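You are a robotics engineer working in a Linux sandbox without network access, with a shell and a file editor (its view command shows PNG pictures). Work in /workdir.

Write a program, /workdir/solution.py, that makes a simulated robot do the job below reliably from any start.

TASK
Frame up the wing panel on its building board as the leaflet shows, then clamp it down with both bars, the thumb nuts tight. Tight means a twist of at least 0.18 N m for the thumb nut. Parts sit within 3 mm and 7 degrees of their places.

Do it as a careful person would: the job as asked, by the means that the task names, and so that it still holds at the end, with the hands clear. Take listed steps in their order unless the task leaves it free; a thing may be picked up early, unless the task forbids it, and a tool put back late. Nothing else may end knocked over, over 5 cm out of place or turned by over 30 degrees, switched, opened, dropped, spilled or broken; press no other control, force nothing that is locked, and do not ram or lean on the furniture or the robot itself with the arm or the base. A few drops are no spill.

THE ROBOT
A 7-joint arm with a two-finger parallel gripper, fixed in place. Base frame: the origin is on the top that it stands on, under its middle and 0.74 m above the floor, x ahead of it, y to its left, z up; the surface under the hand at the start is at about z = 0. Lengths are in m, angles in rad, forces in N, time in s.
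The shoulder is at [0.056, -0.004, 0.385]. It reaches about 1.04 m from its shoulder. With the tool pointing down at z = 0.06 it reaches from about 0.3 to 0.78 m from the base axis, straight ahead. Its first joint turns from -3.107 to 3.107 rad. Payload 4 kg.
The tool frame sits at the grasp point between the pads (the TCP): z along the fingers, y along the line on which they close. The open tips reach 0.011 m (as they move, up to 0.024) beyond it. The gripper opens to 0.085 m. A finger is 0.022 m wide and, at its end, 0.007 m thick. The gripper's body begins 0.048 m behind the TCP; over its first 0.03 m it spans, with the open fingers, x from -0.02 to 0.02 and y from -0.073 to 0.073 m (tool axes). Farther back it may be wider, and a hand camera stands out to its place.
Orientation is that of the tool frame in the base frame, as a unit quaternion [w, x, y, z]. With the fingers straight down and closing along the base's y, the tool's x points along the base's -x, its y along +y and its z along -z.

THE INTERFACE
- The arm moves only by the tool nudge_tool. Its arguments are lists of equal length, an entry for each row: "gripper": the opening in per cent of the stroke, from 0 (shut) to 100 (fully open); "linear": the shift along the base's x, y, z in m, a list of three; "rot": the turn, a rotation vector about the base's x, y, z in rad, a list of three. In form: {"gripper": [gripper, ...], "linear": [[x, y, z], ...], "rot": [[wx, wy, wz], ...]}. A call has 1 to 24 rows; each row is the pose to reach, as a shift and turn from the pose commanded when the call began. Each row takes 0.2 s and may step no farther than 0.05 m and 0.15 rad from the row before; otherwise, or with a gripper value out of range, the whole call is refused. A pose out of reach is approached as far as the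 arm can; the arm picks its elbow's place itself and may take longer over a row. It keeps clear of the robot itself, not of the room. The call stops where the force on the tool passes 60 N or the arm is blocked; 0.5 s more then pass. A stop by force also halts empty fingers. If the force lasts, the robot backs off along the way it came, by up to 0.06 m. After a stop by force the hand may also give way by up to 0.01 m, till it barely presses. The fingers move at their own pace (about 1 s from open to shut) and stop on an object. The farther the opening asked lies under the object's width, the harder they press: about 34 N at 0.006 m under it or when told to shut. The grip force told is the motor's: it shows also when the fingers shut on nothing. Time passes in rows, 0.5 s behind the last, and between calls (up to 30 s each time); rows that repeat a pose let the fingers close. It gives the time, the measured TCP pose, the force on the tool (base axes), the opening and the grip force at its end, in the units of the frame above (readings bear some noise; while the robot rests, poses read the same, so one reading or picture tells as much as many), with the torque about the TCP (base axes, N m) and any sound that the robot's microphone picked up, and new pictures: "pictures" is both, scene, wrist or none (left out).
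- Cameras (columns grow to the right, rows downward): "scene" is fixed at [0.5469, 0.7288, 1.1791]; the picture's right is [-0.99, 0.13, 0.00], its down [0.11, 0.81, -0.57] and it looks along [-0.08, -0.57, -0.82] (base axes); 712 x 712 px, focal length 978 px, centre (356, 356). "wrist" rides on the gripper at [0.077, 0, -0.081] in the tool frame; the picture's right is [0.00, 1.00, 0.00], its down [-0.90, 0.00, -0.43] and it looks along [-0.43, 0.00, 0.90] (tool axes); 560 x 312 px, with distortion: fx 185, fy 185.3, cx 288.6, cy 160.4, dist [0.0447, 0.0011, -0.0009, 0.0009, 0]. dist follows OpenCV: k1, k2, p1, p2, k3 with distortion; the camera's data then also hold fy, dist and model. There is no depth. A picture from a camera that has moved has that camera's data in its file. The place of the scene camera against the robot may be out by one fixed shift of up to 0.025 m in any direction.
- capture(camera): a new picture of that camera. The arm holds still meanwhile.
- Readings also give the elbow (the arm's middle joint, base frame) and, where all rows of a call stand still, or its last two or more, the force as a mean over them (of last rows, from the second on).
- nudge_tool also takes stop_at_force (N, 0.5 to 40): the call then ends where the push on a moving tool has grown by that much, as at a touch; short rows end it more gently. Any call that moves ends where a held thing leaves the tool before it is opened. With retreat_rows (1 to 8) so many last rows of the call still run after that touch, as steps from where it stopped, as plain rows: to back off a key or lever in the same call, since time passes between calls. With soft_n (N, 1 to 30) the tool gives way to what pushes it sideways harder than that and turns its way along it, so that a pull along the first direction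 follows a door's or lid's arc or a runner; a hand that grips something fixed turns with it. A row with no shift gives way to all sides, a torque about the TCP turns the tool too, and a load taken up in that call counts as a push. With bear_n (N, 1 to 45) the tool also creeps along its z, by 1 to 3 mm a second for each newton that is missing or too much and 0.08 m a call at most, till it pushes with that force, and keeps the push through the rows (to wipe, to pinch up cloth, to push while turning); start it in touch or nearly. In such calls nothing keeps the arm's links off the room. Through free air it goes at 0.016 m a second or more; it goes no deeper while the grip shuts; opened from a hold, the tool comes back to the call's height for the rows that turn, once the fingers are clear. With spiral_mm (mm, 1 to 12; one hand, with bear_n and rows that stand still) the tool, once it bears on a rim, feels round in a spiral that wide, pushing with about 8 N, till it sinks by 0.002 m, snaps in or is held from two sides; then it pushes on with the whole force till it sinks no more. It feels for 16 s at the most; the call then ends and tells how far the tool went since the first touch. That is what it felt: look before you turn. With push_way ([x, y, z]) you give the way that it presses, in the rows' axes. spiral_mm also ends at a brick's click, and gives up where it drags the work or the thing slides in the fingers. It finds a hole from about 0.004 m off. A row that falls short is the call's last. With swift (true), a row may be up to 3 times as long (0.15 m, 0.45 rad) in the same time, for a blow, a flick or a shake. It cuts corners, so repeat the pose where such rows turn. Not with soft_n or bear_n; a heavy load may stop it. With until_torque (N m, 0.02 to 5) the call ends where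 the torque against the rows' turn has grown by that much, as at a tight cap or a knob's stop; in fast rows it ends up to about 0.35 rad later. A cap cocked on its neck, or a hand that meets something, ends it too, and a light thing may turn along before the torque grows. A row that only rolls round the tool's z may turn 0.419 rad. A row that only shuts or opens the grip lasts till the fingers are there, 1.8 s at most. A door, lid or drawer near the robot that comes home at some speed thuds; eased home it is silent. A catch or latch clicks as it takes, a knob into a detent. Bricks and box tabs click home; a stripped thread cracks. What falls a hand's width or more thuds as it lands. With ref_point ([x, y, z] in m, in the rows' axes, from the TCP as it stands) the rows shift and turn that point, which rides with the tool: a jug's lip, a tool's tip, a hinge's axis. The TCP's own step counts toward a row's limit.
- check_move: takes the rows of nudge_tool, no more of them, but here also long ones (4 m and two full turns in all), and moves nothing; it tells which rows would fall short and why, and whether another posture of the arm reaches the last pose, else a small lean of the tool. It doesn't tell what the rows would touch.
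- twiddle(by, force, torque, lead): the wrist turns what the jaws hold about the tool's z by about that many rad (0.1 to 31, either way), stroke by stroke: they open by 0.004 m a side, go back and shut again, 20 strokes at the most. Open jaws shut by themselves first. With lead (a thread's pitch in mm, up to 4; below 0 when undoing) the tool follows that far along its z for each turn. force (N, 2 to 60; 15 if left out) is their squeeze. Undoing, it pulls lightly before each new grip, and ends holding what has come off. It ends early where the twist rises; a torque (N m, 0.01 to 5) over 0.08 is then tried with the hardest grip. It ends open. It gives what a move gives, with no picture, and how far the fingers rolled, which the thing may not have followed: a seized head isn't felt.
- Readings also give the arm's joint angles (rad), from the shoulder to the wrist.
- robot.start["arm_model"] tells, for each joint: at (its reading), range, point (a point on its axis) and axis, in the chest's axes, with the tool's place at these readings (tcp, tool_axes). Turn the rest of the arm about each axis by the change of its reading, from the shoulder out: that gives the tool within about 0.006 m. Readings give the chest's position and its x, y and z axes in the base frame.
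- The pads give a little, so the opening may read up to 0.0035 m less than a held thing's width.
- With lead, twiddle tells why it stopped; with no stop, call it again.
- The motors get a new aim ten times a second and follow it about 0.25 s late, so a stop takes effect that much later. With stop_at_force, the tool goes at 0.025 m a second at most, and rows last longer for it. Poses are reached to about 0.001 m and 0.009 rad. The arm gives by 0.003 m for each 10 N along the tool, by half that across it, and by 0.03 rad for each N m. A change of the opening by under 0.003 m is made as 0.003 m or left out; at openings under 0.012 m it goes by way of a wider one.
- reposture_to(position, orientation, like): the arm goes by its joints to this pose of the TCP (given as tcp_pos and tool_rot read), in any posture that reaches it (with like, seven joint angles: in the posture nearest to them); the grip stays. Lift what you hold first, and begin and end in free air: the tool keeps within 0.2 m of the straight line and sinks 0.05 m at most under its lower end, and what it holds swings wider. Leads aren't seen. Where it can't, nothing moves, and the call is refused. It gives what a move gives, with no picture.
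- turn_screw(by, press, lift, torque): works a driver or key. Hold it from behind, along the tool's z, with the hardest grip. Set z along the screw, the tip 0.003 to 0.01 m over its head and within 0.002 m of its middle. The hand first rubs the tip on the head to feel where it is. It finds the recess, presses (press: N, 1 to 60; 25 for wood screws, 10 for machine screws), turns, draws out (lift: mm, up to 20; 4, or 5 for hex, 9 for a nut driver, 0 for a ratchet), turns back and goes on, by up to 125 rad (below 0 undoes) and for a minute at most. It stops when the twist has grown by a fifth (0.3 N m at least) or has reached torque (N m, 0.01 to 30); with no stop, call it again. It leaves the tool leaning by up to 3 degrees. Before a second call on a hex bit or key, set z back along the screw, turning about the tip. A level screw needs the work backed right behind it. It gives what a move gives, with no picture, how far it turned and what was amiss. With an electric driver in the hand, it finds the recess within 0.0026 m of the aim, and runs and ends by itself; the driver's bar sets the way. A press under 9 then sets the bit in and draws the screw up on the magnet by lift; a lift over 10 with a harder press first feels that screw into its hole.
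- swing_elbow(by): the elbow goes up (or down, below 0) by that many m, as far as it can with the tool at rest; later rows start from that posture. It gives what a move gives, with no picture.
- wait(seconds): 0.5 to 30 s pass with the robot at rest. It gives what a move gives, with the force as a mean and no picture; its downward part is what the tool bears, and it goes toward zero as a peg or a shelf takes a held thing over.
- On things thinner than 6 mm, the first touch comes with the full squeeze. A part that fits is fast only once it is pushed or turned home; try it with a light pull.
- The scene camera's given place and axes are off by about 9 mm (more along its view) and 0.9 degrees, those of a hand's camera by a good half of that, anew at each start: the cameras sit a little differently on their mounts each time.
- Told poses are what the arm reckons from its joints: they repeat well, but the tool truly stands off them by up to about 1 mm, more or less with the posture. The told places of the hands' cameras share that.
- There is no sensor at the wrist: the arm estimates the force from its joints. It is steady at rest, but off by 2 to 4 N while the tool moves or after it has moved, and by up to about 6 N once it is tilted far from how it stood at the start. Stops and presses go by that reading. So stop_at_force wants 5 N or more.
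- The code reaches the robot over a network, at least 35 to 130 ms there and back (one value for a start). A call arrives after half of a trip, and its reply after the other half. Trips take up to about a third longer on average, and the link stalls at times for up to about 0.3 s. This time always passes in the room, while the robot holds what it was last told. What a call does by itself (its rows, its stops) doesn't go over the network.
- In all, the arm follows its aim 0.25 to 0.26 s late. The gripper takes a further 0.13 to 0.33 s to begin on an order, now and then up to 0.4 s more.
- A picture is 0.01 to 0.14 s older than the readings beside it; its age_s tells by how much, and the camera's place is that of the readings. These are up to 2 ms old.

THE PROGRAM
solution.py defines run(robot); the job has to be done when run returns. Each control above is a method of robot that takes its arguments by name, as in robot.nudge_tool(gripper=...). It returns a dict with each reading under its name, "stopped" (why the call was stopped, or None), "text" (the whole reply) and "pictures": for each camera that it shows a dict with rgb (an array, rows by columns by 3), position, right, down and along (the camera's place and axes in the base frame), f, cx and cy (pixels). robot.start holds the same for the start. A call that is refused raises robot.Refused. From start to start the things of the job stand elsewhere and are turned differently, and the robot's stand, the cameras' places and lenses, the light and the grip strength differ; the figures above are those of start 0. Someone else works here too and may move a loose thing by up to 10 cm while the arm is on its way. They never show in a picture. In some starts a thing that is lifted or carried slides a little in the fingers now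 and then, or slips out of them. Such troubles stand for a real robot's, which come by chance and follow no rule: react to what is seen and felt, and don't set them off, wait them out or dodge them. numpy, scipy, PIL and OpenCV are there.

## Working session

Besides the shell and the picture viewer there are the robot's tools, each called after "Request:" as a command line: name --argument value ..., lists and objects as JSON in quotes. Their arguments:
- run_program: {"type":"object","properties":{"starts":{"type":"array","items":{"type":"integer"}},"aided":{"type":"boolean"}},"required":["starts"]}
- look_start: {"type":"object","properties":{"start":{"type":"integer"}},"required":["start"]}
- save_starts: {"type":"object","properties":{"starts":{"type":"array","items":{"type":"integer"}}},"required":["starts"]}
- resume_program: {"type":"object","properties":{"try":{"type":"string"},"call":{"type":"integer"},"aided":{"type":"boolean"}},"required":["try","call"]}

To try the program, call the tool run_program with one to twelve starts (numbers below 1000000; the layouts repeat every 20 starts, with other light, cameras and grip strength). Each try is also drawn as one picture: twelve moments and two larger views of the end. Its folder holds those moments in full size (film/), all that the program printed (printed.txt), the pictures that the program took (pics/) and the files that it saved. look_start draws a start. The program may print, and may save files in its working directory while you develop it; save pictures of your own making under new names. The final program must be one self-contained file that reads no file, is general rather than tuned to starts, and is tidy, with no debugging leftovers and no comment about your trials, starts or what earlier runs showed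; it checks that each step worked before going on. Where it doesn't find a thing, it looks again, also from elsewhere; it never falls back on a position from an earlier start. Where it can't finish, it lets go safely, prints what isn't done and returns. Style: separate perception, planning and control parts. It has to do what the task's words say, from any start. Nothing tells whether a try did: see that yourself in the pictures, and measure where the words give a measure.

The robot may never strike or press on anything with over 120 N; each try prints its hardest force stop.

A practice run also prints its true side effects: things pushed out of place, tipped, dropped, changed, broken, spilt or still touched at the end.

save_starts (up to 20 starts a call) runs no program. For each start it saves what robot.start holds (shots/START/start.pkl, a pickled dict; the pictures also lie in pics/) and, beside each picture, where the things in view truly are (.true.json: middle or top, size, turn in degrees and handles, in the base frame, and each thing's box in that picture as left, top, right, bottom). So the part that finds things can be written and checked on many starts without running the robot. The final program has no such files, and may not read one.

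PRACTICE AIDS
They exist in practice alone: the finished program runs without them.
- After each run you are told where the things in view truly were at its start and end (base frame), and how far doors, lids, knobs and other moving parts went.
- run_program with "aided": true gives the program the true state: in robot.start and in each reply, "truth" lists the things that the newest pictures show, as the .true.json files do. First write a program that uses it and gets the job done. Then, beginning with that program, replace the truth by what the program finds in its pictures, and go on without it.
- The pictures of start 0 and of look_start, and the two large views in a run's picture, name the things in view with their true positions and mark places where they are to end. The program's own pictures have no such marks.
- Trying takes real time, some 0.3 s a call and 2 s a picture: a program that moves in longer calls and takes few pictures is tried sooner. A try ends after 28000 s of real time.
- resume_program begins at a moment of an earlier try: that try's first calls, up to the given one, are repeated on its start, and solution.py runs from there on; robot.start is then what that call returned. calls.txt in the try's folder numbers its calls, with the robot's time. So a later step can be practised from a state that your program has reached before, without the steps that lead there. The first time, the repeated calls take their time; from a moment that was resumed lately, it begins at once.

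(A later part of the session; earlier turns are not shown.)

```bash
cd /workdir; cat src/c_perception.py
```

```text
# ======================================================================================
# Perception
# ======================================================================================

# A picture with the readings beside it: the tool's told pose, the joint angles and the opening.
Shot = namedtuple("Shot", "camera picture tool joints opening")


def told_camera(picture):
    return pose_from_axes(picture["position"], [picture[key] for key in ("right", "down", "along")])


def project(picture, camera, points):
    """The pixels of points, and which of them are within the picture."""
    local = (points - camera[:3, 3]) @ camera[:3, :3]
    x, y = np.moveaxis(local[..., :2] / np.maximum(local[..., 2:], 1e-3), -1, 0)
    k1, k2, p1, p2, k3 = picture.get("dist", np.zeros(5))
    r2 = np.minimum(x * x + y * y, 9.0)
    radial = 1 + r2 * (k1 + r2 * (k2 + r2 * k3))
    column = picture["cx"] + picture["f"] * (x * radial + 2 * p1 * x * y + p2 * (r2 + 2 * x * x))
    row = picture["cy"] + picture.get("fy", picture["f"]) * (
        y * radial + p1 * (r2 + 2 * y * y) + 2 * p2 * x * y)
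    height, width = picture["rgb"].shape[:2]
    within = (local[..., 2] > 0.02) & (column > 3) & (column < width - 4)
    return np.stack([column, row], axis=-1), within & (row > 3) & (row < height - 4)


def sample(image, pixels):
    return ndimage.map_coordinates(image, [pixels[..., 1], pixels[..., 0]], order=1, mode="nearest")


def ground_grid(middle, half_size, step):
    xs, ys = (centre + np.arange(-half, half, step) for centre, half in zip(middle, half_size))
    return np.stack(np.broadcast_arrays(xs[None, :], ys[:, None], 0.0), axis=-1)


def rectify(image, pixels):
    return cv2.remap(image, pixels.astype(np.float32), None, cv2.INTER_LINEAR)


def peaks(profiles, offsets):
    """The place and height of each profile's top, and whether that lies clear of the ends."""
    rows = np.arange(len(profiles))
    best = profiles.argmax(axis=1)
    inner = np.clip(best, 1, len(offsets) - 2)
    before, top, after = (profiles[rows, inner + k] for k in (-1, 0, 1))
    shift = np.clip(0.5 * (before - after) / (before - 2 * top + after - 1e-12), -1, 1)
    return offsets[inner] + shift * (offsets[1] - offsets[0]), top, best == inner


def jacobian(function):
    """The derivative of a function of a small twist."""
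    here = function(np.zeros(6))
    return np.stack([(function(1e-6 * axis) - here) / 1e-6 for axis in np.eye(6)], axis=-1)


def robust_step(slopes, misses, scale, noise, prior_miss, prior_spread):
    """The step that best removes the misses, with outliers discounted, and its information."""
    step = np.zeros(slopes.shape[1])
    for _ in range(8):
        weights = 1 / (1 + ((misses - slopes @ step) / scale) ** 2) ** 2 / noise ** 2
        information = slopes.T @ (slopes * weights[:, None]) + np.diag(prior_spread ** -2.0)
        step = np.linalg.solve(information,
                               slopes.T @ (weights * misses) + prior_miss / prior_spread ** 2)
    return step, information


class Plan:
    """Finds the building board in a picture by what is printed on it."""

    Sighting = namedtuple("Sighting", "camera information matches")
    STEP = 3 * MM

    def __init__(self):
        marks = [(x, y, 1, 0, width) for x, width in RIB_LINES for y in range(-47, 48, 4)
                 if all(abs(y - line) > 4 for line, _ in SPAN_LINES)]
        marks += [(x, y, 0, 1, width) for y, width in SPAN_LINES for x in range(-183, 152, 4)
                  if abs(x - RIB_STATIONS).min() > 5 and min(abs(x - s) for s in POST_STATIONS) > 8]
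        marks = np.array(marks, float)
        self.points = np.insert(marks[:, :2], 2, BOARD_TOP, axis=1) * MM
        self.across = np.insert(marks[:, 2:4], 2, 0, axis=1)
        self.half_widths = marks[:, 4] * MM / 2
        self.template, self.template_corner = self._draw()

    def _draw(self):
        """The board from above, as warmth and lightness."""
        corner = np.array([BOARD_X[0], BOARD_Y[0]]) - 9
        image = np.zeros((BOARD_Y[1] + 9 - corner[1], BOARD_X[1] + 9 - corner[0], 2), np.float32)

        def fill(xs, ys, look):
            (left, top), (right, bottom) = np.round(np.c_[xs, ys] - corner).astype(int)
            image[top:bottom, left:right] = look

        image[:] = -0.05, 0.55
        fill(BOARD_X, BOARD_Y, (0.45, 0.55))
        inset = np.array([BOARD_RIM, -BOARD_RIM])
        fill(BOARD_X + inset, BOARD_Y + inset, (0, 1))
        for y, width in SPAN_LINES:
            fill((-197, 157), (y - width / 2, y + width / 2), (-0.13, 0.85))
        for x, width in RIB_LINES:
            fill((x - width / 2, x + width / 2), (-51, 51), (0.4 if x < -130 else -0.3, 0.45))
        for block in JIG_BLOCKS:
            low, high = block.corners.min(axis=0) / MM, block.corners.max(axis=0) / MM
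            fill((low[0], high[0]), (low[1], high[1]), (-0.35, 0.6))
        shrink = MM / self.STEP
        small = cv2.resize(image, None, fx=shrink, fy=shrink, interpolation=cv2.INTER_AREA)
        return self._sharpened(small), (corner + 0.5 / shrink) * MM

    @staticmethod
    def _sharpened(image):
        band = cv2.GaussianBlur(image, (0, 0), 1.0) - cv2.GaussianBlur(image, (0, 0), 5.0)
        return band * np.float32([1, 0.25])

    def _guesses(self, picture, camera, middle, radius, yaws, lifts):
        """The best matching camera poses, for a board turned by any of the yaws."""
        rgb = cv2.GaussianBlur(picture["rgb"].astype(np.float32), (0, 0), 0.8)
        light = rgb.mean(axis=2)
        looks = np.dstack([(rgb[..., 0] - rgb[..., 2]) / (rgb[..., 0] + rgb[..., 2] + 40),
                           light / np.percentile(light, 98)]).astype(np.float32)
        grid = ground_grid((0, 0), (radius + 0.23, radius + 0.11), self.STEP) + BOARD_TOP * MM * Z
        guesses = []
        for yaw, lift in itertools.product(yaws, lifts):
            frame = pose((*middle, lift), yaw * Z)
            pixels, _ = project(picture, inv(frame) @ camera, grid)
            scores = cv2.matchTemplate(self._sharpened(rectify(looks, pixels)), self.template,
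                                       cv2.TM_CCORR)
            _, score, _, (column, row) = cv2.minMaxLoc(scores)
            board = frame @ pose((*(grid[row, column, :2] - self.template_corner), 0))
            guesses.append((score, inv(board) @ camera))
        return [guess for _, guess in sorted(guesses, key=lambda entry: -entry[0])[:4]]

    def _measure(self, picture, camera, reach):
        """Which marks are seen, where, and the picture's direction across each."""
        red = picture["rgb"][..., 0] / np.float32(255)
        along = np.cross(self.across, Z)
        pixels, within = project(picture, camera, self.points)
        zoom = norm(project(picture, camera, self.points + MM * self.across)[0] - pixels, axis=1)
        offsets = np.linspace(-reach, reach, 41)

        def shade(place):
            line = self.points[:, None] + self.across[:, None] * (place[:, None] + offsets)[..., None]
            return sum(sample(red, project(picture, camera, line + k * MM * along[:, None])[0])
                       for k in (-1.2, 0, 1.2)) / 3

        margin = np.maximum(0.6, 0.8 / np.maximum(zoom, 0.2)) * MM
        sides = np.array([shade(side * (self.half_widths + margin))
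                          - shade(side * (self.half_widths - margin)) for side in (1, -1)])
        depth = ndimage.gaussian_filter1d(sides.sum(axis=0), 0.4 * MM / np.ptp(offsets[:2]), axis=1)
        place, _, clear = peaks(depth, offsets)
        weak, strong = np.sort(sides[:, np.arange(len(depth)), depth.argmax(axis=1)], axis=0)
        seen = within & clear & (zoom > 0.4) & (weak > 0.03) & (weak > 0.55 * strong)
        found = (self.points + self.across * place[:, None])[seen]
        pixels = project(picture, camera, found)[0]
        tangents = unit(project(picture, camera, found + MM * along[seen])[0] - pixels)
        return seen, pixels, tangents[:, ::-1] * (1, -1)

    def refine(self, picture, camera, reaches=(7, 4, 2, 1.5, 1.5)):
        """The camera's pose that puts the plan's lines on the picture's, or None."""
        for reach in reaches:
            seen, pixels, normals = self._measure(picture, camera, reach * MM)
            if seen.sum() < 60:
                return None

            def places(twist):
                shown = project(picture, camera @ twisted(twist), self.points[seen])[0]
                return ((shown - pixels) * normals).sum(axis=1)

            slopes, misses = jacobian(places), -places(np.zeros(6))
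            step, information = robust_step(slopes, misses, 0.4 * reach, 0.4, np.zeros(6),
                                            np.full(6, 0.03))
            camera = camera @ twisted(step)
        good = np.abs(misses - slopes @ step) < 0.4
        if min((good & (self.across[seen, axis] > 0)).sum() for axis in (0, 1)) < 35:
            return None
        return self.Sighting(camera, information, good.sum())

    def search(self, picture, camera, middle, radius, yaws, lifts=(0,)):
        """The best sighting of a board within a radius of the middle, or None."""
        sightings = [self.refine(picture, guess)
                     for guess in self._guesses(picture, camera, middle, radius, yaws, lifts)]
        return max(filter(None, sightings), key=lambda sighting: sighting.matches, default=None)

    @staticmethod
    def paper_colour(sightings):
        """The colour of bare paper in pairs of a shot and a sighting."""
        spots = np.array([(x, y, BOARD_TOP) for x in RIB_STATIONS[:-1] + 19
                          for y in (-40, -11, 14, 40) if x not in POST_STATIONS]) * MM
        colours = []
        for shot, seen in sightings:
            pixels, within = project(shot.picture, seen.camera, spots)
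            columns, rows = pixels[within].round().astype(int).T
            colours.extend(shot.picture["rgb"][rows, columns].astype(float))
        colours = np.array([colour for colour in colours if colour.min() > 0.75 * colour.max() > 60])
        unclipped = colours[colours.max(axis=1) < 250]
        colours = unclipped if len(unclipped) >= 8 else colours
        return np.median(colours / colours[:, 1:2], axis=0) * np.median(colours[:, 1])


class Calibration:
    """Where the board stands, how the hand's camera sits, and how far the joints read off."""

    # Spreads of the camera's mount, of the board's pose and of the joints' offsets.
    SPREAD = np.r_[[0.007] * 3, [0.01] * 3, 0.03, 0.03, 0.0005, 0.0003, 0.0003, 0.05, [0.0015] * 7]
    SIGHTING_FLOOR = np.diag(np.r_[[0.0001] * 3, [0.0003] * 3] ** 2)

    def __init__(self, chain, board):
        self.chain, self.board = chain, board
        self.mount, self.offsets = np.eye(4), np.zeros(7)
        self.scene_camera = None
        self.white = {}

    def from_told(self, joints):
        """Takes told poses at about these joint angles to the board frame."""
        tool, slopes = self.chain.forward(joints)
        error = slopes @ self.offsets
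        return inv(self.board) @ pose(tool[:3, 3] + error[:3], error[3:]) @ pose(-tool[:3, 3])

    def camera(self, shot):
        if shot.camera == "scene":
            return self.scene_camera
        return self.from_told(shot.joints) @ told_camera(shot.picture) @ self.mount

    def fit(self, sightings):
        """Fits itself to pairs of a wrist shot and a sighting; gives each pair's miss."""
        level = pose((*self.board[:2, 3], 0), heading_of(self.board[:3, 0]) * Z)
        weights = [np.linalg.cholesky(inv(inv(seen.information) + self.SIGHTING_FLOOR)).T
                   for _, seen in sightings]

        def misses(scaled):
            values = scaled * self.SPREAD
            self.mount, self.offsets = twisted(values[:6]), values[12:]
            self.board = level @ twisted(values[6:12])
            return [twist_of(inv(seen.camera) @ self.camera(shot)) for shot, seen in sightings]

        def residuals(scaled):
            return np.concatenate([w @ miss for w, miss in zip(weights, misses(scaled))] + [scaled])

        best = least_squares(residuals, np.zeros(len(self.SPREAD)), diff_step=None).x
        best = least_squares(residuals, best, loss="soft_l1", f_scale=2.0).x
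        return norm(np.array(misses(best))[:, :3], axis=1)


class View:
    """A calibrated picture, with the paints that make the parts stand out from their ground."""

    def __init__(self, shot, calibration):
        self.picture, self.camera = shot.picture, calibration.camera(shot)
        self.eye = self.camera[:3, 3]
        self.tool = calibration.from_told(shot.joints) @ shot.tool
        self.rgb = cv2.GaussianBlur(shot.picture["rgb"].astype(np.float32), (0, 0), 0.5)
        self.rgb /= calibration.white[shot.camera]
        red, green, blue = np.moveaxis(self.rgb, -1, 0)
        rival = np.maximum(red, blue)
        self.paints = {"warm": (red - blue) / (red + blue + 0.4),
                       "green": 1.5 * (green - rival) / (green + rival + 0.4)}
        hand = finger_prisms(round(shot.opening, 3)) + (HAND_BODY if shot.camera == "scene" else [])
        self.hand = Solids(placed(hand, self.tool))
        self.hand_mask = self.mask(placed(hand, self.tool), 2)

    def project(self, points):
        return project(self.picture, self.camera, points)

    def without(self, image, solids):
        """An image of this view, blank (NaN) where it shows the hand or the solids."""
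        return np.where(self.hand_mask | self.mask(solids, 2), np.float32(np.nan), image)

    def mask(self, solids, grow):
        """The pixels that placed prisms cover, widened by some pixels."""
        covered = np.zeros(self.rgb.shape[:2], np.uint8)
        shares = np.linspace(0, 1, 9)[:, None, None]
        for prism, at in solids:
            starts, ends = (apply(at, [edge[k] for edge in prism.edges]) for k in (0, 1))
            points = starts + shares * (ends - starts)
            ahead = (points - self.eye) @ self.camera[:3, 2] > 0.01
            pixels = np.clip(self.project(points)[0], -2000, 2000).round().astype(np.int32)
            pieces = [pixels[k:k + 2][ahead[k:k + 2]] for k in range(8)]
            if np.ptp(prism.corners, axis=0).max() < 0.15:
                pieces = [pixels[ahead]]
            for piece in pieces:
                if len(piece) > 2:
                    cv2.fillConvexPoly(covered, cv2.convexHull(piece), 1)
        return cv2.dilate(covered, np.ones((2 * grow + 1,) * 2, np.uint8)) > 0



class Surroundings:
    """What may hide a part in a picture, or stand behind it in the same paint."""

    def __init__(self, parts, paint):
        self.alike = Solids(BROWN_PATCHES + solids_of(p for p in parts if p.kind.paint == paint))
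        self.hiding = Solids(BOARD + solids_of(parts))


class Outline:
    """The points of a part's silhouette that a view shows against a plain ground."""

    LEAST_CONTRAST = 0.035

    def __init__(self, view, part, surroundings):
        kind, self.view, self.paint = part.kind, view, view.paints[part.kind.paint]
        rays = kind.points - apply(inv(part.pose), view.eye)
        rim = ((kind.faces * rays).sum(axis=1) < 0) != ((kind.other_faces * rays).sum(axis=1) < 0)
        outward = unit(np.cross(rays, kind.tangents))
        outward *= np.sign((outward * (kind.faces + kind.other_faces)).sum(axis=1))[:, None]
        rim &= view.project(apply(part.pose, kind.points))[1]
        points, outward = kind.points[rim], outward[rim]
        pixel = norm(rays[rim], axis=1, keepdims=True) / view.picture["f"]
        inner, outer = (apply(part.pose, points + k * pixel * outward) - view.eye for k in (-1, 2))
        plain = np.isinf(Solids(part.solids).entry(view.eye, outer).min(axis=0))
        plain &= np.isinf(surroundings.alike.entry(view.eye, outer, 0.7 * MM).min(axis=0))
        for solids, ray in itertools.product((surroundings.hiding, view.hand), (inner, outer)):
            plain &= solids.entry(view.eye, ray, 0.5 * MM).min(axis=0) > 0.985
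        self.points, self.outward = points[plain], outward[plain]
        self.tangents = kind.tangents[rim][plain]

    def measure(self, at, reach):
        """How many pixels out each edge lies, whether it shows, and its motion with the part."""
        here, along, out = (self.view.project(apply(at, self.points + 0.2 * MM * way))[0]
                            for way in (0, self.tangents, self.outward))
        normals = unit(along - here)[:, ::-1] * (1, -1)
        zoom = ((out - here) * normals).sum(axis=1, keepdims=True) / (0.2 * MM)
        normals *= np.sign(zoom)
        offsets = np.arange(-reach - 1, reach + 1.1, 0.5)
        profiles = sample(self.paint, here[:, None] + offsets[:, None] * normals[:, None])
        drops, offsets = profiles[:, :-4] - profiles[:, 4:], offsets[2:-2]
        places, contrast, clear = peaks(drops * (1 - 0.3 * (offsets / reach) ** 2), offsets)
        slopes = np.abs(zoom) * np.hstack([self.outward, np.cross(self.points, self.outward)])
        return places, clear & (contrast > self.LEAST_CONTRAST), slopes


Fit = namedtuple("Fit", "part support matches doubt")


def fit_part(guess, views, others, spread, reaches=(6, 4, 2.5, 2.5)):
    """Moves a guessed part onto its edges in the views, by about the spread (in its own axes).

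    support is the share of its outline that the views bear out; doubt is what is left of the spread.
    """
    surroundings = Surroundings(others, guess.kind.paint)
    spread = np.r_[spread, [0.4] * len(views)]
    at, swell = guess.pose, np.zeros(len(views))
    for reach in reaches:
        outlines = [Outline(view, Part(guess.kind, at), surroundings) for view in views]
        places, shown, slopes = map(np.concatenate, zip(*(o.measure(at, reach) for o in outlines)))
        which = np.repeat(np.eye(len(views)), [len(o.points) for o in outlines], axis=0)
        slopes, misses = np.hstack([slopes, which]), places - which @ swell
        step, information = robust_step(slopes[shown], misses[shown], 0.45 * reach, 0.8,
                                        np.r_[twist_of(inv(at) @ guess.pose), -swell], spread)
        at, swell = at @ twisted(step[:6]), swell + step[6:]
    good = shown & (np.abs(misses - slopes @ step) < 0.9)
    return Fit(Part(guess.kind, at), good.sum() / max(len(good), 1), good.sum(),
               np.sqrt(np.diag(inv(information)))[:6])


def best_views(part, views, count):
    """The views that show the most of a part, and show it largest."""
    points = apply(part.pose, part.kind.points[::3])

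    def worth(view):
        pixels, within = view.project(points)
        columns, rows = pixels[within].astype(int).T
        return (~view.hand_mask[rows, columns] / norm(points[within] - view.eye, axis=1) ** 2).sum()

    return sorted(views, key=worth, reverse=True)[:count]


def lay_flat(views, images, grid):
    """Each view's image on a level grid of points; blank (NaN) where it has no steep look at them."""
    coarse, flats = grid[::4, ::4], []
    for view, image in zip(views, images):
        pixels, within = view.project(coarse)
        pixels[~within | (unit(view.eye - coarse)[..., 2] < 0.55)] = np.nan
        pixels = cv2.warpAffine(np.float32(pixels), np.diag([4.0, 4, 0])[:2], grid.shape[1::-1],
                                borderValue=(np.nan,) * 2)
        flats.append(np.where(np.isnan(pixels[..., 0]), np.nan, rectify(image, pixels)))
    return np.array(flats)


def consensus(flats, share):
    """The value that all but a share of the flats reach; blank where under two have one."""
    count = np.isfinite(flats).sum(axis=0)
    level = np.take_along_axis(np.sort(flats, axis=0), np.int32(count * share)[None], axis=0)[0]
    return np.where(count >= 2, level, np.nan)


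Blob = namedtuple("Blob", "middle heading length width")


def find_blobs(views, paint, known, middle, half_size, heights):
    """Patches at the given heights that have the paint in most of the views that see them."""
    step = 1.5 * MM
    grid = ground_grid(middle, half_size, step)
    images = [view.without(view.paints[paint], BROWN_PATCHES + solids_of(known)) for view in views]
    blobs = []
    for height in heights:
        level = consensus(lay_flat(views, images, grid + height * Z), 0.25)
        for least in (0.035, 0.07, 0.14):
            contours, _ = cv2.findContours(np.uint8(level > least), cv2.RETR_EXTERNAL,
                                           cv2.CHAIN_APPROX_NONE)
            for centre, sides, angle in map(cv2.minAreaRect, contours):
                blobs.append(Blob(grid[0, 0] + (*np.multiply(centre, step), height),
                                  (angle + 90 * (sides[1] > sides[0])) * DEG,
                                  (max(sides) + 1) * step, (min(sides) + 1) * step))
    return [blob for blob in blobs if blob.length > 0.015]


def redness_of(blob, views):
    """Where a blob's hue lies between yellow (0) and red (1)."""
    points = blob.middle + np.linspace(-0.4, 0.4, 25)[:, None] * blob.length * direction(blob.heading)
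    colours = [np.zeros((1, 3))]
    for view in views:
        pixels, within = view.project(points)
        columns, rows = pixels[within & (unit(view.eye - points)[:, 2] > 0.8)].round().astype(int).T
        colours.append(view.rgb[rows, columns][view.paints["warm"][rows, columns] > 0.1])
    red, green, blue = np.concatenate(colours).sum(axis=0)
    return (red - green) / (red - blue + 1e-9)


def stances(kind, blob, rolls):
    """The ways in which a part may fill a blob; first comes the one most as on the board."""
    yaw = wrapped(2 * (blob.heading - kind.along * np.pi / 2)) / 2
    turns = [pose(blob.middle, (yaw + flip) * Z) @ pose(turn=roll * np.eye(3)[kind.along])
             for roll in rolls for flip in (0, np.pi)]
    unlike = []
    for turn in turns:
        if not any(np.allclose(turn, other @ twin) for other in unlike for twin in kind.symmetries):
            unlike.append(turn)
    return unlike


def identify(blobs, kinds, views, known, rolls=(0,), sway=2 * DEG):
    """The parts of the given kinds that the blobs turn out to be, rolled by any of the rolls."""
    found = []
    spread = [6 * MM] * 3 + [sway, sway, 4 * DEG]
    for kind in sorted(kinds, key=lambda kind: -kind.length):
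        widths = [kind.width * abs(np.cos(roll)) + kind.height * abs(np.sin(roll)) for roll in rolls]
        tried = []
        for blob in sorted(blobs, key=lambda blob: abs(blob.length - kind.length - 3 * MM)):
            if (abs(blob.length - kind.length) > 9 * MM + 0.01 * kind.length
                    or not min(widths) - 5 * MM < blob.width < max(widths) + 13 * MM
                    or sum(norm((blob.middle - other)[:2]) < 9 * MM for other in tried) >= 5
                    or any(part.covers(blob.middle) for part in found)
                    or not kind.redness[0] < redness_of(blob, views) < kind.redness[1]):
                continue
            tried.append(blob.middle)
            guesses = [Part(kind, at) for at in stances(kind, blob, rolls)]
            chosen = best_views(guesses[0], views, 7)
            fits = [fit_part(guess, chosen, known + found, spread) for guess in guesses]
            best = max(fits, key=lambda fit: fit.support + 0.06 * (fit is fits[0]))
            if best.support > 0.55 and best.matches > 30:
                found.append(best.part)
    return found


def find_parts(kinds, views, known, middle, half_size, heights, **freedom):
    """The parts of the given kinds that the views show in an area, other than the known ones."""
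    found = []
    for paint in sorted({kind.paint for kind in kinds}):
        blobs = find_blobs(views, paint, known, middle, half_size, heights)
        found += identify(blobs, [kind for kind in kinds if kind.paint == paint], views,
                          known + found, **freedom)
    return found


def find_leaflet(views, beyond):
    """Where the leaflet's foot runs along the table and where it ends, or None.

    Its footprint is where no view shows the table's own tint.
    """
    grid = ground_grid((0.15, beyond + 0.08), (0.35, 0.08), 2 * MM)
    images = [view.without(cv2.blur(view.paints["warm"], (3, 3)), []) for view in views]
    tint = consensus(lay_flat(views, images, grid), 0.0)
    foreign = np.nan_to_num(tint - np.nanpercentile(tint, 30), nan=1) > 0.03
    rows = np.flatnonzero(foreign[:, 50:150].mean(axis=1) < 0.5)
    if not len(rows) or rows[-1] > len(grid) - 10:
        return None
    band = foreign[rows[-1] + 2:rows[-1] + 9].mean(axis=0)
    x, y, _ = grid[rows[-1] + 1, np.cumsum(band - 0.5).argmax()]
    return y, x


def is_bare(views, spot, half_size):
    """Whether the views show plain table, and nothing else, around a spot."""
    grid = ground_grid(spot[:2], np.add(half_size, 5 * MM), 2 * MM)
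    images = [view.without(np.log(view.rgb[..., 2] + 0.05), []) for view in views]
    steps = np.hypot(*np.gradient(lay_flat(views, images, grid), axis=(1, 2)))
    return bool((consensus(steps, 0.5)[1:-5, 1:-5] < 0.07).all())
```

```bash
cd /workdir; cat src/d_planning.py src/e_control.py
```

```text
# ======================================================================================
# Planning
# ======================================================================================

class Chain:
    """The arm's kinematics, in the base frame."""

    def __init__(self, start):
        model, chest = start["arm_model"], np.array(start["chest position"])
        self.home = np.array(model["at"])
        self.points, self.axes = np.array(model["point"]) + chest, unit(np.array(model["axis"]))
        self.limits = np.array(model["range"])
        self.tool = pose_from_axes(model["tcp"] + chest, model["tool_axes"])
        self.shoulder = np.r_[self.points[0, :2], self.points[1, 2]]

    def forward(self, joints):
        """The tool's pose, and its motion for a turn of each joint."""
        link, points, axes = np.eye(4), [], []
        for point, axis, angle in zip(self.points, self.axes, joints - self.home):
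            points.append(apply(link, point))
            axes.append(link[:3, :3] @ axis)
            link = link @ pose(point, axis * angle) @ pose(-point)
        tool = link @ self.tool
        return tool, np.vstack([np.cross(axes, tool[:3, 3] - points).T, np.transpose(axes)])

    def posture(self, goal):
        """Joint angles with the elbow up that bring the tool to a pose, or None."""
        bearing = heading_of(apply(goal, WRIST) - self.shoulder)
        roll = wrapped(heading_and_tilt(goal)[0] - bearing)
        joints = np.array([bearing, 0.8, 0, 1.8, 0, 0.6, roll])
        for _ in range(80):
            tool, slopes = self.forward(joints)
            miss = np.r_[goal[:3, 3] - tool[:3, 3], turn_of(goal @ inv(tool))]
            if norm(miss) < 1e-3:
                return joints
            step = slopes.T @ np.linalg.solve(slopes @ slopes.T + 1e-4 * np.eye(6), miss)
            joints = np.clip(joints + step / max(1, norm(step) / 0.4), *(self.limits.T * 0.98))
        return None


def misfit(part, seat):
    """How far the ends of a part are from where they belong, and by how much it is turned."""
    kind = part.kind
    if kind is NUT:
        return norm(part.middle - seat.middle), np.arccos(min(part.pose[2, 2], 1))
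    return min((norm(apply(part.pose @ twin, kind.ends) - apply(seat.pose, kind.ends), axis=1).max(),
                norm(turn_of(inv(seat.pose) @ part.pose @ twin))) for twin in kind.symmetries)


def grip_on(kind, spot, heading, lean):
    """The tool's pose in a part's frame, with the pads down to a spot and leaning along themselves."""
    depth = kind.height / 2 - spot[2]
    sine, cosine = abs(np.sin(lean)) + 1e-9, np.cos(lean)
    inset = (min(depth / sine, FINGER_WIDTH) * cosine - depth * sine / cosine) / 2
    low_side = -X if lean > 0 else X
    corner = tool_pose(spot, heading) @ pose(inset * low_side, lean * Y)
    return corner @ pose(-FINGER_WIDTH / 2 * low_side - tip_reach(kind.width) * Z)


# grip is the tool's pose in the frame of the held part; pick is its pose as the fingers shut.
Grasp = namedtuple("Grasp", "grip pick opening")


class Workspace:
    """Which poses the hand can take over the table, and the ways between them."""

    SPAN = 0.256, 0.725
    ROLL = 2.6
    TRAVEL_HEIGHT = 0.1
    SIGHT = np.array([-np.sin(10 * DEG), 0, np.cos(10 * DEG)])

    def __init__(self, chain, board, leaflet):
        self.shoulder = apply(inv(board), chain.shoulder)
        self.leaflet = leaflet
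        self.fixtures = Solids(placed(ROBOT_STAND, inv(board)) + backdrop(*leaflet))

    def is_on_table(self, point):
        foot, end = self.leaflet
        return point[1] < foot - 5 * MM or point[0] > end

    def stretch(self, tool):
        """The wrist's distance and bearing from the shoulder, and the hand's roll on the arm."""
        wrist = apply(tool, WRIST) - self.shoulder
        bearing = heading_of(wrist)
        return norm(wrist), bearing, wrapped(heading_and_tilt(tool)[0] - bearing)

    def reaches(self, tool):
        span, _, roll = self.stretch(tool)
        return self.SPAN[0] < span < self.SPAN[1] and abs(roll) < self.ROLL

    def is_clear(self, tool, opening, margin=8 * MM):
        return self.fixtures.gap(HAND_BODY + finger_prisms(opening), tool) > margin

    def viewpoint(self, target, heading, tilt, distance):
        """A pose that looks at a target, as near to a heading and tilt as the arm can, or None."""
        outward = np.cross(-Z, direction(heading_of(target - self.shoulder)))
        options = itertools.product(np.arange(-40, 66, 5), np.arange(-150, 181, 30), (0, 0.04, 0.1))
        for lean, turn, back in sorted(options, key=lambda o: abs(o[0]) + abs(o[1]) / 4 + 300 * o[2]):
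            tool = tool_pose(target, heading + turn * DEG, tilt + lean * DEG * outward)
            tool = tool @ pose(-EYE - (distance + back) * self.SIGHT)
            if tool[2, 3] > self.TRAVEL_HEIGHT and self.reaches(tool) and self.is_clear(tool, STROKE):
                return tool
        return None

    def sweep(self, start, goal, last_joint):
        """Poses from start to goal: straight, unless that would fold or wind up the arm."""
        (span, bearing, roll), (end_span, end_bearing, end_roll) = map(self.stretch, (start, goal))
        (heading, tilt), (_, end_tilt) = map(heading_and_tilt, (start, goal))
        if abs(roll) > self.ROLL - 0.4 and abs(last_joint) > 1.5:
            roll = last_joint + wrapped(roll - last_joint)
        turn = end_roll - roll + wrapped(end_bearing - bearing)
        shift = goal[:3, 3] - start[:3, 3]
        count = int(max(norm(shift) / 0.036, (abs(turn) + norm(end_tilt - tilt)) / 0.1)) + 1
        least_span = min(span, end_span, self.SPAN[0] + 0.01)
        poses = []
        for share in np.arange(1, count) / count:
            tool = tool_pose(start[:3, 3] + share * shift, heading + share * turn,
                             tilt + share * (end_tilt - tilt))
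            wrist = apply(tool, WRIST) - self.shoulder
            missing = np.sqrt(max(least_span ** 2 - wrist[2] ** 2, 0)) - norm(wrist[:2])
            poses.append(pose(max(missing, 0) * direction(heading_of(wrist))) @ tool)
        return poses + [goal]

    def route(self, start, goal, opening, last_joint):
        """Poses that lead up from the start, across and down to the goal."""
        for height in self.TRAVEL_HEIGHT + np.arange(0, 0.26, 0.05):
            first, last = (raised(tool, max(height - tool[2, 3], 0)) for tool in (start, goal))
            hub = moved_to(last, np.array([0, 0, max(height, last[2, 3])]))
            direct = self.sweep(first, last, last_joint)
            for across in (direct, self.sweep(first, hub, last_joint) + self.sweep(hub, last, 0)):
                if all(self.is_clear(tool, opening, 2 * MM) for tool in across[1:]):
                    return [first, *across, goal]
        raise Trouble("there is no clear way for the hand")

    def holds(self, part, most_lean):
        """Ways to take a part by its sides, the plainest first, as a grip and a picking pose."""
        kind = part.kind
        along = np.eye(3)[kind.along]
        is_round = kind is NUT
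        headings = heading_of(along) + np.arange(0, 360, 15 if is_round else 180) * DEG
        rolls = {h: abs(self.stretch(part.pose @ tool_pose(kind.hold, h))[2]) for h in headings}
        leans = [lean for lean in np.arange(-50, 51, 2.5) if abs(lean) <= most_lean]
        slides = [0] if is_round else [0, 3, -3, 6, -6, 12, -12, 24, -24, 38, -38]
        skews = [0] if is_round else [0, 3, -3, 6, -6, 9, -9]

        def cost(option):
            heading, lean, slide, rise, skew = option
            return 4 * rolls[heading] + abs(lean) + abs(slide) + 4 * rise + 6 * abs(skew)

        for option in sorted(itertools.product(headings, leans, slides, (0, 2, 4), skews), key=cost):
            heading, lean, slide, rise, skew = option
            spot = kind.hold + (slide * along + rise * Z) * MM
            if kind.height / 2 - spot[2] > 4 * MM and abs(spot @ along) < kind.length / 3:
                grip = grip_on(kind, spot, heading, lean * DEG)
                yield grip, part.pose @ pose(spot, skew * DEG * along) @ pose(-spot) @ grip

    def grasp(self, part, others, goals, most_lean=50):
        """A grasp that can take the part and leave it at one of the goals; and that goal."""
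        things = Solids(TABLE + BOARD + solids_of(others))
        width = round(part.kind.width, 3)

        def can_go(tool):
            return self.reaches(tool) and self.reaches(moved_to(tool, np.r_[tool[:2, 3], 0.1]))

        def has_room(tool, opening):
            return things.gap(finger_prisms(opening), tool) > 0.6 * MM and self.is_clear(tool, opening)

        for grip, pick in self.holds(part, most_lean):
            if can_go(pick):
                for spare, goal in itertools.product((11 * MM, 7 * MM, 4 * MM), goals):
                    if (can_go(goal @ grip) and has_room(pick, width + spare)
                            and has_room(goal @ grip, width + min(spare, 7 * MM))):
                        return Grasp(grip, pick, width + spare), goal
        return None, None


# ======================================================================================
# Control
# ======================================================================================

class Dropped(Trouble):
    """The part is not in the fingers."""


class FellShort(Trouble):
    """The arm did not get to its aim."""


class Arm:
    """Moves the hand through poses in the board frame."""

    ROW_SHIFT, ROW_TURN, CALL_ROWS = 0.04, 0.11, 18

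    def __init__(self, robot):
        self.robot, self.reading = robot, robot.start
        self.chain = Chain(robot.start)
        self.calibration = self.space = None
        self.aim, self.opening = self.told, STROKE

    @property
    def told(self):
        turn = Rotation.from_quat(np.roll(self.reading["tool_rot"], -1))
        return pose(self.reading["tcp_pos"], turn.as_rotvec())

    @property
    def joints(self):
        return np.array(self.reading["joint angles"])

    @property
    def tool(self):
        return self.calibration.from_told(self.joints) @ self.told

    @property
    def width(self):
        return self.reading["width"]

    def shoot(self, camera="wrist"):
        picture = self.robot.capture(camera=camera)["pictures"][camera]
        return Shot(camera, picture, self.told, self.joints, self.width)

    def _take(self, reading, aim=None):
        """Takes in the reply to a move; gives False if the move was stopped."""
        self.reading, stopped = reading, reading["stopped"]
        self.aim = self.told if stopped or aim is None else aim
        if stopped and "left the tool" in stopped:
            raise Dropped("it slipped out of the fingers")
        return not stopped

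    def _nudge(self, aims, **guards):
        reading = self.robot.nudge_tool(
            gripper=[100 * self.opening / STROKE] * len(aims),
            linear=[(aim[:3, 3] - self.aim[:3, 3]).tolist() for aim in aims],
            rot=[turn_of(aim @ inv(self.aim)).tolist() for aim in aims], **guards)
        return self._take(reading, None if "bear_n" in guards else aims[-1])

    def follow(self, poses, step=ROW_SHIFT, settle=0, **guards):
        """Goes through the poses; gives False if one of the guards ended the move."""
        to_told = inv(self.calibration.from_told(self.joints))
        aims, last = [], self.aim
        for goal in (to_told @ tool for tool in poses):
            shift, turn = goal[:3, 3] - last[:3, 3], turn_of(goal @ inv(last))
            count = int(np.ceil(max(norm(shift) / step, norm(turn) / self.ROW_TURN) - 0.002))
            aims += [moved_to(pose(turn=share * turn) @ last, last[:3, 3] + share * shift)
                     for share in np.arange(1, count + 1) / count]
            last = aims[-1] if aims else last
        aims += [last] * settle
        for first in range(0, len(aims), self.CALL_ROWS):
            if not self._nudge(aims[first:first + self.CALL_ROWS], **guards):
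                if guards:
                    return False
                raise Trouble(f"the arm was stopped: {self.reading['stopped']}")
            lag = twist_of(inv(self.aim) @ self.told)
            if norm(lag[:3]) > 0.012 or norm(lag[3:]) > 0.07:
                self.aim = self.told
                raise FellShort("the arm fell short of its aim")
        return True

    def travel(self, goal):
        """Goes to a pose by way of the free air over the table."""
        try:
            self.follow(self.space.route(self.tool, goal, self.opening, self.joints[-1]), settle=1)
        except FellShort:
            self.unwind()
            self.follow(self.space.route(self.tool, goal, self.opening, self.joints[-1]), settle=1)

    def unwind(self):
        """Rises and takes an easy posture over the board."""
        rise = max(0.3 - self.tool[2, 3], 0)
        with contextlib.suppress(FellShort):
            self.follow([raised(self.tool, rise)])
        bearing = heading_of(-self.space.shoulder)
        goal = self.calibration.board @ tool_pose((0, 0, 0.3), bearing)
        self._take(self.robot.reposture_to(
            position=goal[:3, 3].tolist(), like=self.chain.posture(goal).tolist(),
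            orientation=np.roll(Rotation.from_matrix(goal[:3, :3]).as_quat(), 1).tolist()), goal)

    def lift_elbow(self):
        if abs(self.joints[2]) > 0.5:
            self._take(self.robot.swing_elbow(by=0.3), self.aim)

    def settle_at(self, goal):
        """Goes straight to a pose nearby and takes out what the readings show to be amiss."""
        for attempt in range(4):
            self.follow([goal], step=0.02, settle=1)
            shift = self.calibration.board[:3, :3] @ (goal - self.tool)[:3, 3]
            turn = turn_of(goal @ inv(self.tool))
            if np.abs(shift).max() < 0.6 * MM and np.abs(turn).max() < 0.005:
                return
            self.aim = self.told

    def touch(self, goal, force=9):
        """Creeps to a pose, or until it meets something; gives how far it stays off."""
        self.follow([goal], step=3 * MM, stop_at_force=force)
        return norm((self.tool - goal)[:3, 3])

    def rub(self, shifts, force):
        """Presses down while it goes through level shifts from where it stands."""
        here = self.tool
        self.follow([pose(shift) @ here for shift in shifts], step=2 * MM, settle=1,
                    bear_n=force, push_way=[0, 0, -1])

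    def set_opening(self, opening):
        self.opening = float(np.clip(opening, 0, STROKE))
        self._nudge([self.aim] * 2)

    def twiddle(self, **settings):
        self._take(self.robot.twiddle(**settings))
        self.opening = round(self.width, 3)
        return self.reading["text"]
```

```bash
cd /workdir; cat src/f_lookout.py src/g_builder.py dev/m2.py dev/d1.py dev/build.sh dev/mk.sh
```

```text
class Lookout:
    """Takes the camera round, and keeps track of where the parts are."""

    # Looks at the empty board: where along it, the camera's side, and its tilt to that side.
    BOARD_LOOKS = [(-0.1, 180, 0), (0.03, 180, -22), (0.03, 180, 22), (0.1, 135, 0), (0.1, 90, 0),
                   (0, 90, 20), (-0.1, 90, 0), (-0.1, 45, 0), (-0.03, 0, 22), (-0.03, 0, -15),
                   (0.1, 0, 0)]
    # Looks at the table all round the board: where, and the camera's side.
    TABLE_LOOKS = [(0.24, 0.05, 90), (0.33, 0.05, 90), (0.36, -0.03, 0), (0.44, 0.05, 90),
                   (0.44, 0.21, 90), (0.39, 0.32, 0), (0.33, 0.33, 90), (0.32, 0.21, 90),
                   (0.19, 0.21, 90), (0.05, 0.21, 90), (-0.09, 0.21, 90), (-0.22, 0.2, 90),
                   (-0.34, 0.18, 90), (-0.34, 0.05, 90), (-0.24, 0.05, 90)]
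    TABLE_AREA = (0.04, 0.14), (0.52, 0.3)
    # The room left to the leaflet until it has been seen: the line of its foot, and its end.
    LEAFLET_ROOM = 0.28, 0.27
    HEIGHTS = np.arange(6, 27, 4) * MM
    ANY_HEIGHTS = np.arange(2, 59, 4) * MM
    ANY_ROLLS = np.array([0, 90, -90, 45, -45, 135, -135, 180]) * DEG

    def __init__(self, arm):
        self.arm, self.plan = arm, Plan()
        self.parts, self.table_views = [], []

    def view(self, camera="wrist"):
        return View(self.arm.shoot(camera), self.arm.calibration)

    def others(self, part):
        return [other for other in self.parts if other is not part]

    def shots_of(self, looks):
        """A shot for each target, heading, tilt and distance that the arm can get to."""
        for target, heading, tilt, distance in looks:
            goal = self.arm.space.viewpoint(np.array(target), heading, np.array(tilt), distance)
            if goal is not None:
                self.arm.lift_elbow()
                self.arm.travel(goal)
                yield self.arm.shoot()

    def views_of(self, looks):
        return [View(shot, self.arm.calibration) for shot in self.shots_of(looks)]

    def find_board(self):
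        """Finds the board roughly, in either camera; gives the scene camera's shot and sighting."""
        arm, yaws = self.arm, np.arange(0, 360, 4) * DEG
        for camera in ("scene", "wrist", "scene", "wrist"):
            shot = arm.shoot(camera)
            seen = self.plan.search(shot.picture, told_camera(shot.picture), (0.35, 0), 0.45, yaws)
            if seen:
                board = told_camera(shot.picture) @ inv(seen.camera)
                return pose((*board[:2, 3], 0), heading_of(board[:3, 0]) * Z)
        raise Trouble("the building board was not found")

    def calibrate(self):
        """Finds the board and the cameras' true places; gives the shots that were taken."""
        arm = self.arm
        calibration = arm.calibration = Calibration(arm.chain, self.find_board())
        arm.space = Workspace(arm.chain, calibration.board, self.LEAFLET_ROOM)
        looks = [((0, 0, 0), 90 * DEG, 0 * Z, 0.33)] + [
            ((x, 0.01, 0), side * DEG, tilt * DEG * direction((side + 90) * DEG), 0.2)
            for x, side, tilt in self.BOARD_LOOKS]
        shots, sightings = [], []
        for shot in self.shots_of(looks):
            shots.append(shot)
            sightings += self.sight_board(shot, 0.03 if sightings else 0.09)
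            if sightings:
                calibration.fit(sightings)
                arm.space = Workspace(arm.chain, calibration.board, self.LEAFLET_ROOM)
        if len(sightings) < 6:
            raise Trouble("the building board was not seen well enough")
        for shot in self.shots_of(((x, y, 0), side * DEG, 0 * Z, 0.21) for x, y, side in self.TABLE_LOOKS):
            shots.append(shot)
            sightings += self.sight_board(shot, 0.015)
        misses = calibration.fit(sightings)
        calibration.fit([pair for pair, miss in zip(sightings, misses) if miss < 3 * MM])
        calibration.white["wrist"] = self.plan.paper_colour(sightings)
        shot = arm.shoot("scene")
        camera = inv(calibration.board) @ told_camera(shot.picture)
        seen = self.plan.search(shot.picture, camera, (0, 0), 0.08, np.array([-4, 0, 4]) * DEG)
        if seen:
            calibration.scene_camera = seen.camera
            calibration.white["scene"] = self.plan.paper_colour([(shot, seen)])
        return shots

    def sight_board(self, shot, radius):
        seen = self.plan.search(shot.picture, self.arm.calibration.camera(shot), (0, 0), radius,
                                np.array([-4, 0, 4]) * DEG, (-0.01, 0, 0.01))
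        return [(shot, seen)] if seen else []

    def survey(self):
        """Finds the board, the leaflet and the parts."""
        arm = self.arm
        views = self.table_views = [View(shot, arm.calibration) for shot in self.calibrate()]
        leaflet = find_leaflet(views, self.LEAFLET_ROOM[0] - 0.03) or self.LEAFLET_ROOM
        arm.space = Workspace(arm.chain, arm.calibration.board, leaflet)
        kinds = list(dict.fromkeys(seat.kind for seat in SEATS))
        found = find_parts(kinds, views, [], *self.TABLE_AREA, self.HEIGHTS)
        self.parts = [part for part in found if arm.space.is_on_table(part.middle)]
        for part in self.parts:
            part.pose = fit_part(part, best_views(part, views, 9), self.others(part),
                                 [2 * MM] * 3 + [0.5 * DEG] * 2 + [DEG], (2.5, 2.5)).part.pose

    def search(self, kind, known, near):
        """Looks for a part of a kind that is not among the known ones: near a spot, then all over."""
        freedom = dict(rolls=self.ANY_ROLLS if kind.along else (0,), sway=12 * DEG)
        views = []
        for radius in (0.05, 0.12):
            spots = [np.r_[near[:2], 0] + radius * direction(angle * DEG) for angle in (0, 90, 180, 270)]
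            views += self.views_of((spot, 90 * DEG, 0 * Z, 0.22) for spot in spots)
            found = self.on_table(find_parts([kind], views, known, near[:2], (0.3, 0.22),
                                             self.ANY_HEIGHTS, **freedom))
            if found:
                return found
        for turn, distance in ((0, 0.21), (45, 0.26)):
            views += self.views_of(((x, y, 0), (side + turn) * DEG, 0 * Z, distance)
                                   for x, y, side in self.TABLE_LOOKS + [(x, -0.05, 90) for x in (-0.15, 0, 0.15)])
            found = self.on_table(find_parts([kind], views, known, *self.TABLE_AREA,
                                             self.ANY_HEIGHTS, **freedom))
            if found:
                return found
        raise Trouble(f"no {kind.name} was found")

    def on_table(self, parts):
        return [part for part in parts if self.arm.space.is_on_table(part.middle)]

    def inspect(self, part):
        """Views of a part from both sides, at both ends if it is long."""
        kind = part.kind
        along = part.pose[:3, kind.along]
        reach = max(kind.length / 2 - 0.06, 0)
        heading = heading_of(self.arm.tool[:3, 0])
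        return self.views_of((part.middle + side * reach * along, heading, side * 22 * DEG * along, 0.17)
                             for side in (1, -1))

    def locate(self, part, views=()):
        """Finds out where a part is now, by looking where it should be, and then further afield."""
        views = [*views, *self.inspect(part)]
        spread = [3 * MM] * 3 + list(np.full(3, 3 * MM / max(part.kind.length / 2, 0.04)))
        fit = fit_part(part, views, self.others(part), spread)
        if fit.support > 0.6 and fit.matches > 20:
            part.pose = fit.part.pose
        else:
            found = self.search(part.kind, self.others(part), part.middle)
            part.pose = min(found, key=lambda other: norm(other.middle - part.middle)).pose


class Builder:
    """Puts the parts in their seats, one by one."""

    HOVER = 24 * MM
    ATTEMPTS = 8

    def __init__(self, robot):
        self.arm = Arm(robot)
        self.lookout = Lookout(self.arm)
        self.seated = []

    def build(self, seats):
        for seat in seats:
            self.install(seat)

    def choose(self, seat):
        """The loose part of the seat's kind that lies nearest to it."""
        lookout = self.lookout
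        loose = [p for p in lookout.parts if p.kind is seat.kind and p not in self.seated]
        if not loose:
            loose = lookout.search(seat.kind, lookout.parts, seat.middle)
            lookout.parts += loose
        return min(loose, key=lambda part: norm(part.middle - seat.middle))

    def install(self, seat):
        part = self.choose(seat)
        for _ in range(self.ATTEMPTS):
            try:
                self.bring(part, seat)
            except Dropped:
                self.withdraw(self.arm.opening)
            self.lookout.locate(part, [self.lookout.view()])
            distance, angle = misfit(part, seat)
            if distance < 2 * MM and angle < 5 * DEG:
                part.pose = seat.pose
                self.seated.append(part)
                return
        raise Trouble(f"the {seat.kind.name} would not go home")

    def withdraw(self, opening):
        """Opens the fingers and lifts them clear."""
        self.arm.set_opening(opening)
        tool = self.arm.tool
        self.arm.follow([raised(tool, max(self.arm.space.TRAVEL_HEIGHT - tool[2, 3], 0))], step=0.02)

    def pick(self, part, goals, **limits):
        """Takes up a part so that it can go to one of the goals; gives the grip and that goal."""
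        arm, lookout, kind = self.arm, self.lookout, part.kind
        for _ in range(3):
            grasp, goal = arm.space.grasp(part, lookout.others(part), goals, **limits)
            if grasp is None:
                raise Trouble(f"the {kind.name} cannot be taken from where it lies")
            arm.lift_elbow()
            arm.opening = grasp.opening
            arm.travel(grasp.pick @ pose(-0.03 * Z))
            spread = [2 * MM, 2 * MM, 0.3 * MM, 0.2 * DEG, 0.2 * DEG, 2 * MM / max(kind.length, 0.1)]
            fit = fit_part(part, [lookout.view()], lookout.others(part), spread)
            if fit.support > 0.5 and fit.matches > 10:
                break
            lookout.locate(part)
        pick = fit.part.pose @ inv(part.pose) @ grasp.pick
        part.pose = fit.part.pose
        arm.settle_at(pick @ pose(-0.02 * Z))
        if arm.touch(pick) > 2 * MM:
            raise Dropped("the fingers met something on the way")
        arm.set_opening(0)
        if not kind.width - 4.5 * MM < arm.width < kind.width + 2 * MM or arm.width < 0.3 * MM:
            arm.opening = grasp.opening
            raise Dropped("the fingers did not shut on it")
        slip = apply(inv(pick), arm.tool[:3, 3])
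        return grasp.grip @ pose((slip[0], 0, slip[2])), goal

    def held(self, part, grip):
        """The grip as the camera shows it."""
        arm, kind = self.arm, part.kind
        part.pose = arm.tool @ inv(grip)
        if arm.width < 0.3 * MM:
            raise Dropped("the fingers are empty")
        spread = np.array([0.1 * MM, 0.1 * MM, 1 * MM, 0.05 * DEG, 0.05 * DEG, 0.05 * DEG])
        spread[kind.along], spread[3 + kind.across] = 2 * MM, 0.5 * DEG
        fit = fit_part(part, [self.lookout.view()], self.lookout.others(part), spread)
        return inv(fit.part.pose) @ arm.tool

    def bring(self, part, seat):
        arm, kind = self.arm, part.kind
        drop = 7 * MM if kind is TIP_BLOCK else 0
        goals = [raised(seat.pose @ twin, drop) for twin in kind.symmetries]
        grip, goal = self.pick(part, goals)
        try:
            arm.travel(raised(goal @ grip, self.HOVER - drop))
            grip = self.held(part, grip)
            arm.settle_at(raised(goal @ grip, self.HOVER - drop))
            if drop:
                arm.touch(goal @ grip)
            elif arm.touch(raised(goal @ grip, -2 * MM)) > 3 * MM:
                arm.rub([1.3 * MM * direction(angle) for angle in np.arange(8) * np.pi / 4] + [0 * Z], 8)
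        finally:
            part.pose = arm.tool @ inv(grip)
        self.withdraw(kind.width + 7 * MM)
        part.pose = seat.pose if drop else part.pose


# ---------------- dev ----------------
import pickle, os, sys, time, traceback
np.set_printoptions(precision=1,suppress=True,linewidth=200)
LOG=open('log.txt','w'); SHOTS=[]; STATE={}
def say(*a): print(*a,file=LOG,flush=True)
NAMES={'trailing edge':'trailing edge strip','leading edge':'leading edge strip','tip block':'wing tip block'}
def truth_of(part,reading):
    t=reading.get('truth')
    if not t: return None
    t=t['things'] if isinstance(t,dict) else t
    TB=STATE['TB']; L=[(apply(inv(TB),x['centre']),x['yaw']-np.degrees(heading_of(TB[:3,0])),x['tilt']) for x in t if x['name']==NAMES.get(part.kind.name,part.kind.name)]
    return min(L,key=lambda x:norm(x[0]-part.middle)) if L else None
def vs(part,at=None):
    at=part.pose if at is None else at
    t=truth_of(Part(part.kind,at),STATE.get('cap',{}))
    if t is None: return ''
    return 'true-est %s yaw %.1f tilt %.1f'%((t[0]-at[:3,3])*1000,(t[1]-np.degrees(heading_of(at[:3,0]))+90)%180-90,t[2])
def tw(m): 
    t=twist_of(m); return np.r_[t[:3]*1000,np.degrees(t[3:])]
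def wrap(cls,name,after):
    f=getattr(cls,name) if cls else globals()[name]
    def g(*a,**k):
        r=f(*a,**k); after(r,*a,**k); return r
    setattr(cls,name,g) if cls else globals().__setitem__(name,g)
class Spy:
    def __init__(s,r): s.r=r; s.start=r.start; s.Refused=r.Refused; s.n=0
    def __getattr__(s,n):
        def f(**k):
            r=getattr(s.r,n)(**k); s.n+=1; STATE['n']=s.n
            if n=='capture': STATE['cap']=r
            elif r['stopped'] and 'stop_at_force' not in k or n in('twiddle','reposture_to'): say('   !',n,r['stopped'],r['text'][:400] if n=='twiddle' else '')
            return r
        return f
def spy(B):
    def shot(r,*a,**k): SHOTS.append((STATE.get('tag'),tuple(r),STATE['cap'].get('truth'),[(p.kind.name,p.pose) for p in B.lookout.parts]))
    wrap(Arm,'shoot',shot)
    def fitted(r,guess,views,*a,**k):
        who=sys._getframe(2).f_code.co_name
        if who not in('survey','identify','<listcomp>'): say('   fit',who,'#%d'%(len(SHOTS)-1),'%.2f %d'%(r.support,r.matches),tw(inv(guess.pose)@r.part.pose),vs(r.part))
    wrap(None,'fit_part',fitted)
    wrap(Arm,'touch',lambda r,a,goal,*x,**k: say('   touch',(a.tool-goal)[:3,3]*1000,np.array(a.reading['force']),'stop' if a.reading['stopped'] else '','call',STATE['n']))
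    wrap(Arm,'rub',lambda r,a,*x,**k: say('   rub',a.tool[:3,3]*1000,np.array(a.reading['force'])))
    wrap(Arm,'settle_at',lambda r,a,goal: say('   settled',tw(pose(-goal[:3,3])@a.tool@inv(goal)@pose(goal[:3,3])),a.joints))
    wrap(Workspace,'grasp',lambda r,s,p,*a,**k: say('   grasp',p.middle*1000,None if r[0] is None else (np.round(r[0].grip[:3,3]*1000,1),np.degrees(heading_and_tilt(r[0].pick)[0]).round(),np.degrees(heading_and_tilt(r[0].pick)[1]),round(r[0].opening,3))))
    wrap(None,'misfit',lambda r,p,s: say('   misfit %.1f %.1f'%(r[0]*1000,np.degrees(r[1])),tw(inv(s.pose)@p.pose),'| seat',vs(p,s.pose)))
    wrap(Lookout,'search',lambda r,*a: say('   SEARCH',[tw(p.pose) for p in r]))
    f=Builder.install
    def install(s,seat):
        i=SEATS.index(seat); STATE['tag']=i; dump(B,'state%d.pkl'%i); say(i,seat.kind.name,'call',STATE.get('n'),'t',s.arm.reading['time_s']); f(s,seat)
    Builder.install=install
def dump(B,name):
    c=B.arm.calibration
    pickle.dump(dict(cal={k:v for k,v in c.__dict__.items() if k!='chain'},leaflet=B.arm.space.leaflet,parts=[(p.kind.name,p.pose,p in B.seated) for p in B.lookout.parts],aim=B.arm.aim,opening=B.arm.opening,start={k:v for k,v in STATE['start'].items() if k not in('pictures','truth')},TB=STATE['TB'],n=STATE.get('n')),open(name,'wb'))
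def restore(B,name):
    d=pickle.load(open(name,'rb')); K={s.kind.name:s.kind for s in SEATS}; a=B.arm
    a.chain=Chain(d['start']); a.calibration=Calibration(a.chain,None); a.calibration.__dict__.update(d['cal']); a.space=Workspace(a.chain,a.calibration.board,d['leaflet'])
    a.aim,a.opening=d['aim'],d['opening']; STATE.update(TB=d['TB'],start=d['start'])
    for n,p,s in d['parts']:
        B.lookout.parts.append(Part(K[n],p)); B.seated+=[B.lookout.parts[-1]]*s
    S=pickle.load(open(os.path.dirname(name)+'/shots.pkl','rb'))
    B.lookout.table_views=[View(Shot(*s[1]),a.calibration) for s in S if s[0] is None and s[1][0]=='wrist'][:27]
def run(robot):
    robot=Spy(robot); B=Builder(robot); spy(B); STATE['start']=robot.start; first=0
    try:
        if RESUME: restore(B,'/workdir/runs/%s/state%d.pkl'%RESUME); first=RESUME[1]
        else:
            B.lookout.survey(); sys.path.insert(0,'/workdir/dev'); import cal
            STATE['TB']=cal.Wof(int(os.getcwd().split('start')[-1])%20)@pose([0.0043,-0.1735,0]) if robot.start.get('truth') else B.arm.calibration.board
            say('found',len(B.lookout.parts),'leaflet',np.array(B.arm.space.leaflet)*1000,'board',tw(inv(STATE['TB'])@B.arm.calibration.board))
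        DEV(B,first)
    except Exception as e:
        say(traceback.format_exc()); print('FAILED at',STATE.get('tag'),repr(e))
    finally:
        pickle.dump(SHOTS,open('shots.pkl','wb'))
        if B.arm.space: STATE.setdefault('TB',np.eye(4)); dump(B,'stateend.pkl')
RESUME=None
def DEV(B,first): B.build(SEATS[first:15])
#!/bin/bash
cat /workdir/src/[a-z]_*.py > /workdir/dev/wing.py
#!/bin/bash
# usage: mk.sh devfile
cd /workdir/dev; bash build.sh; cat wing.py m2.py $1 > ../solution.py; python -m py_compile ../solution.py
```

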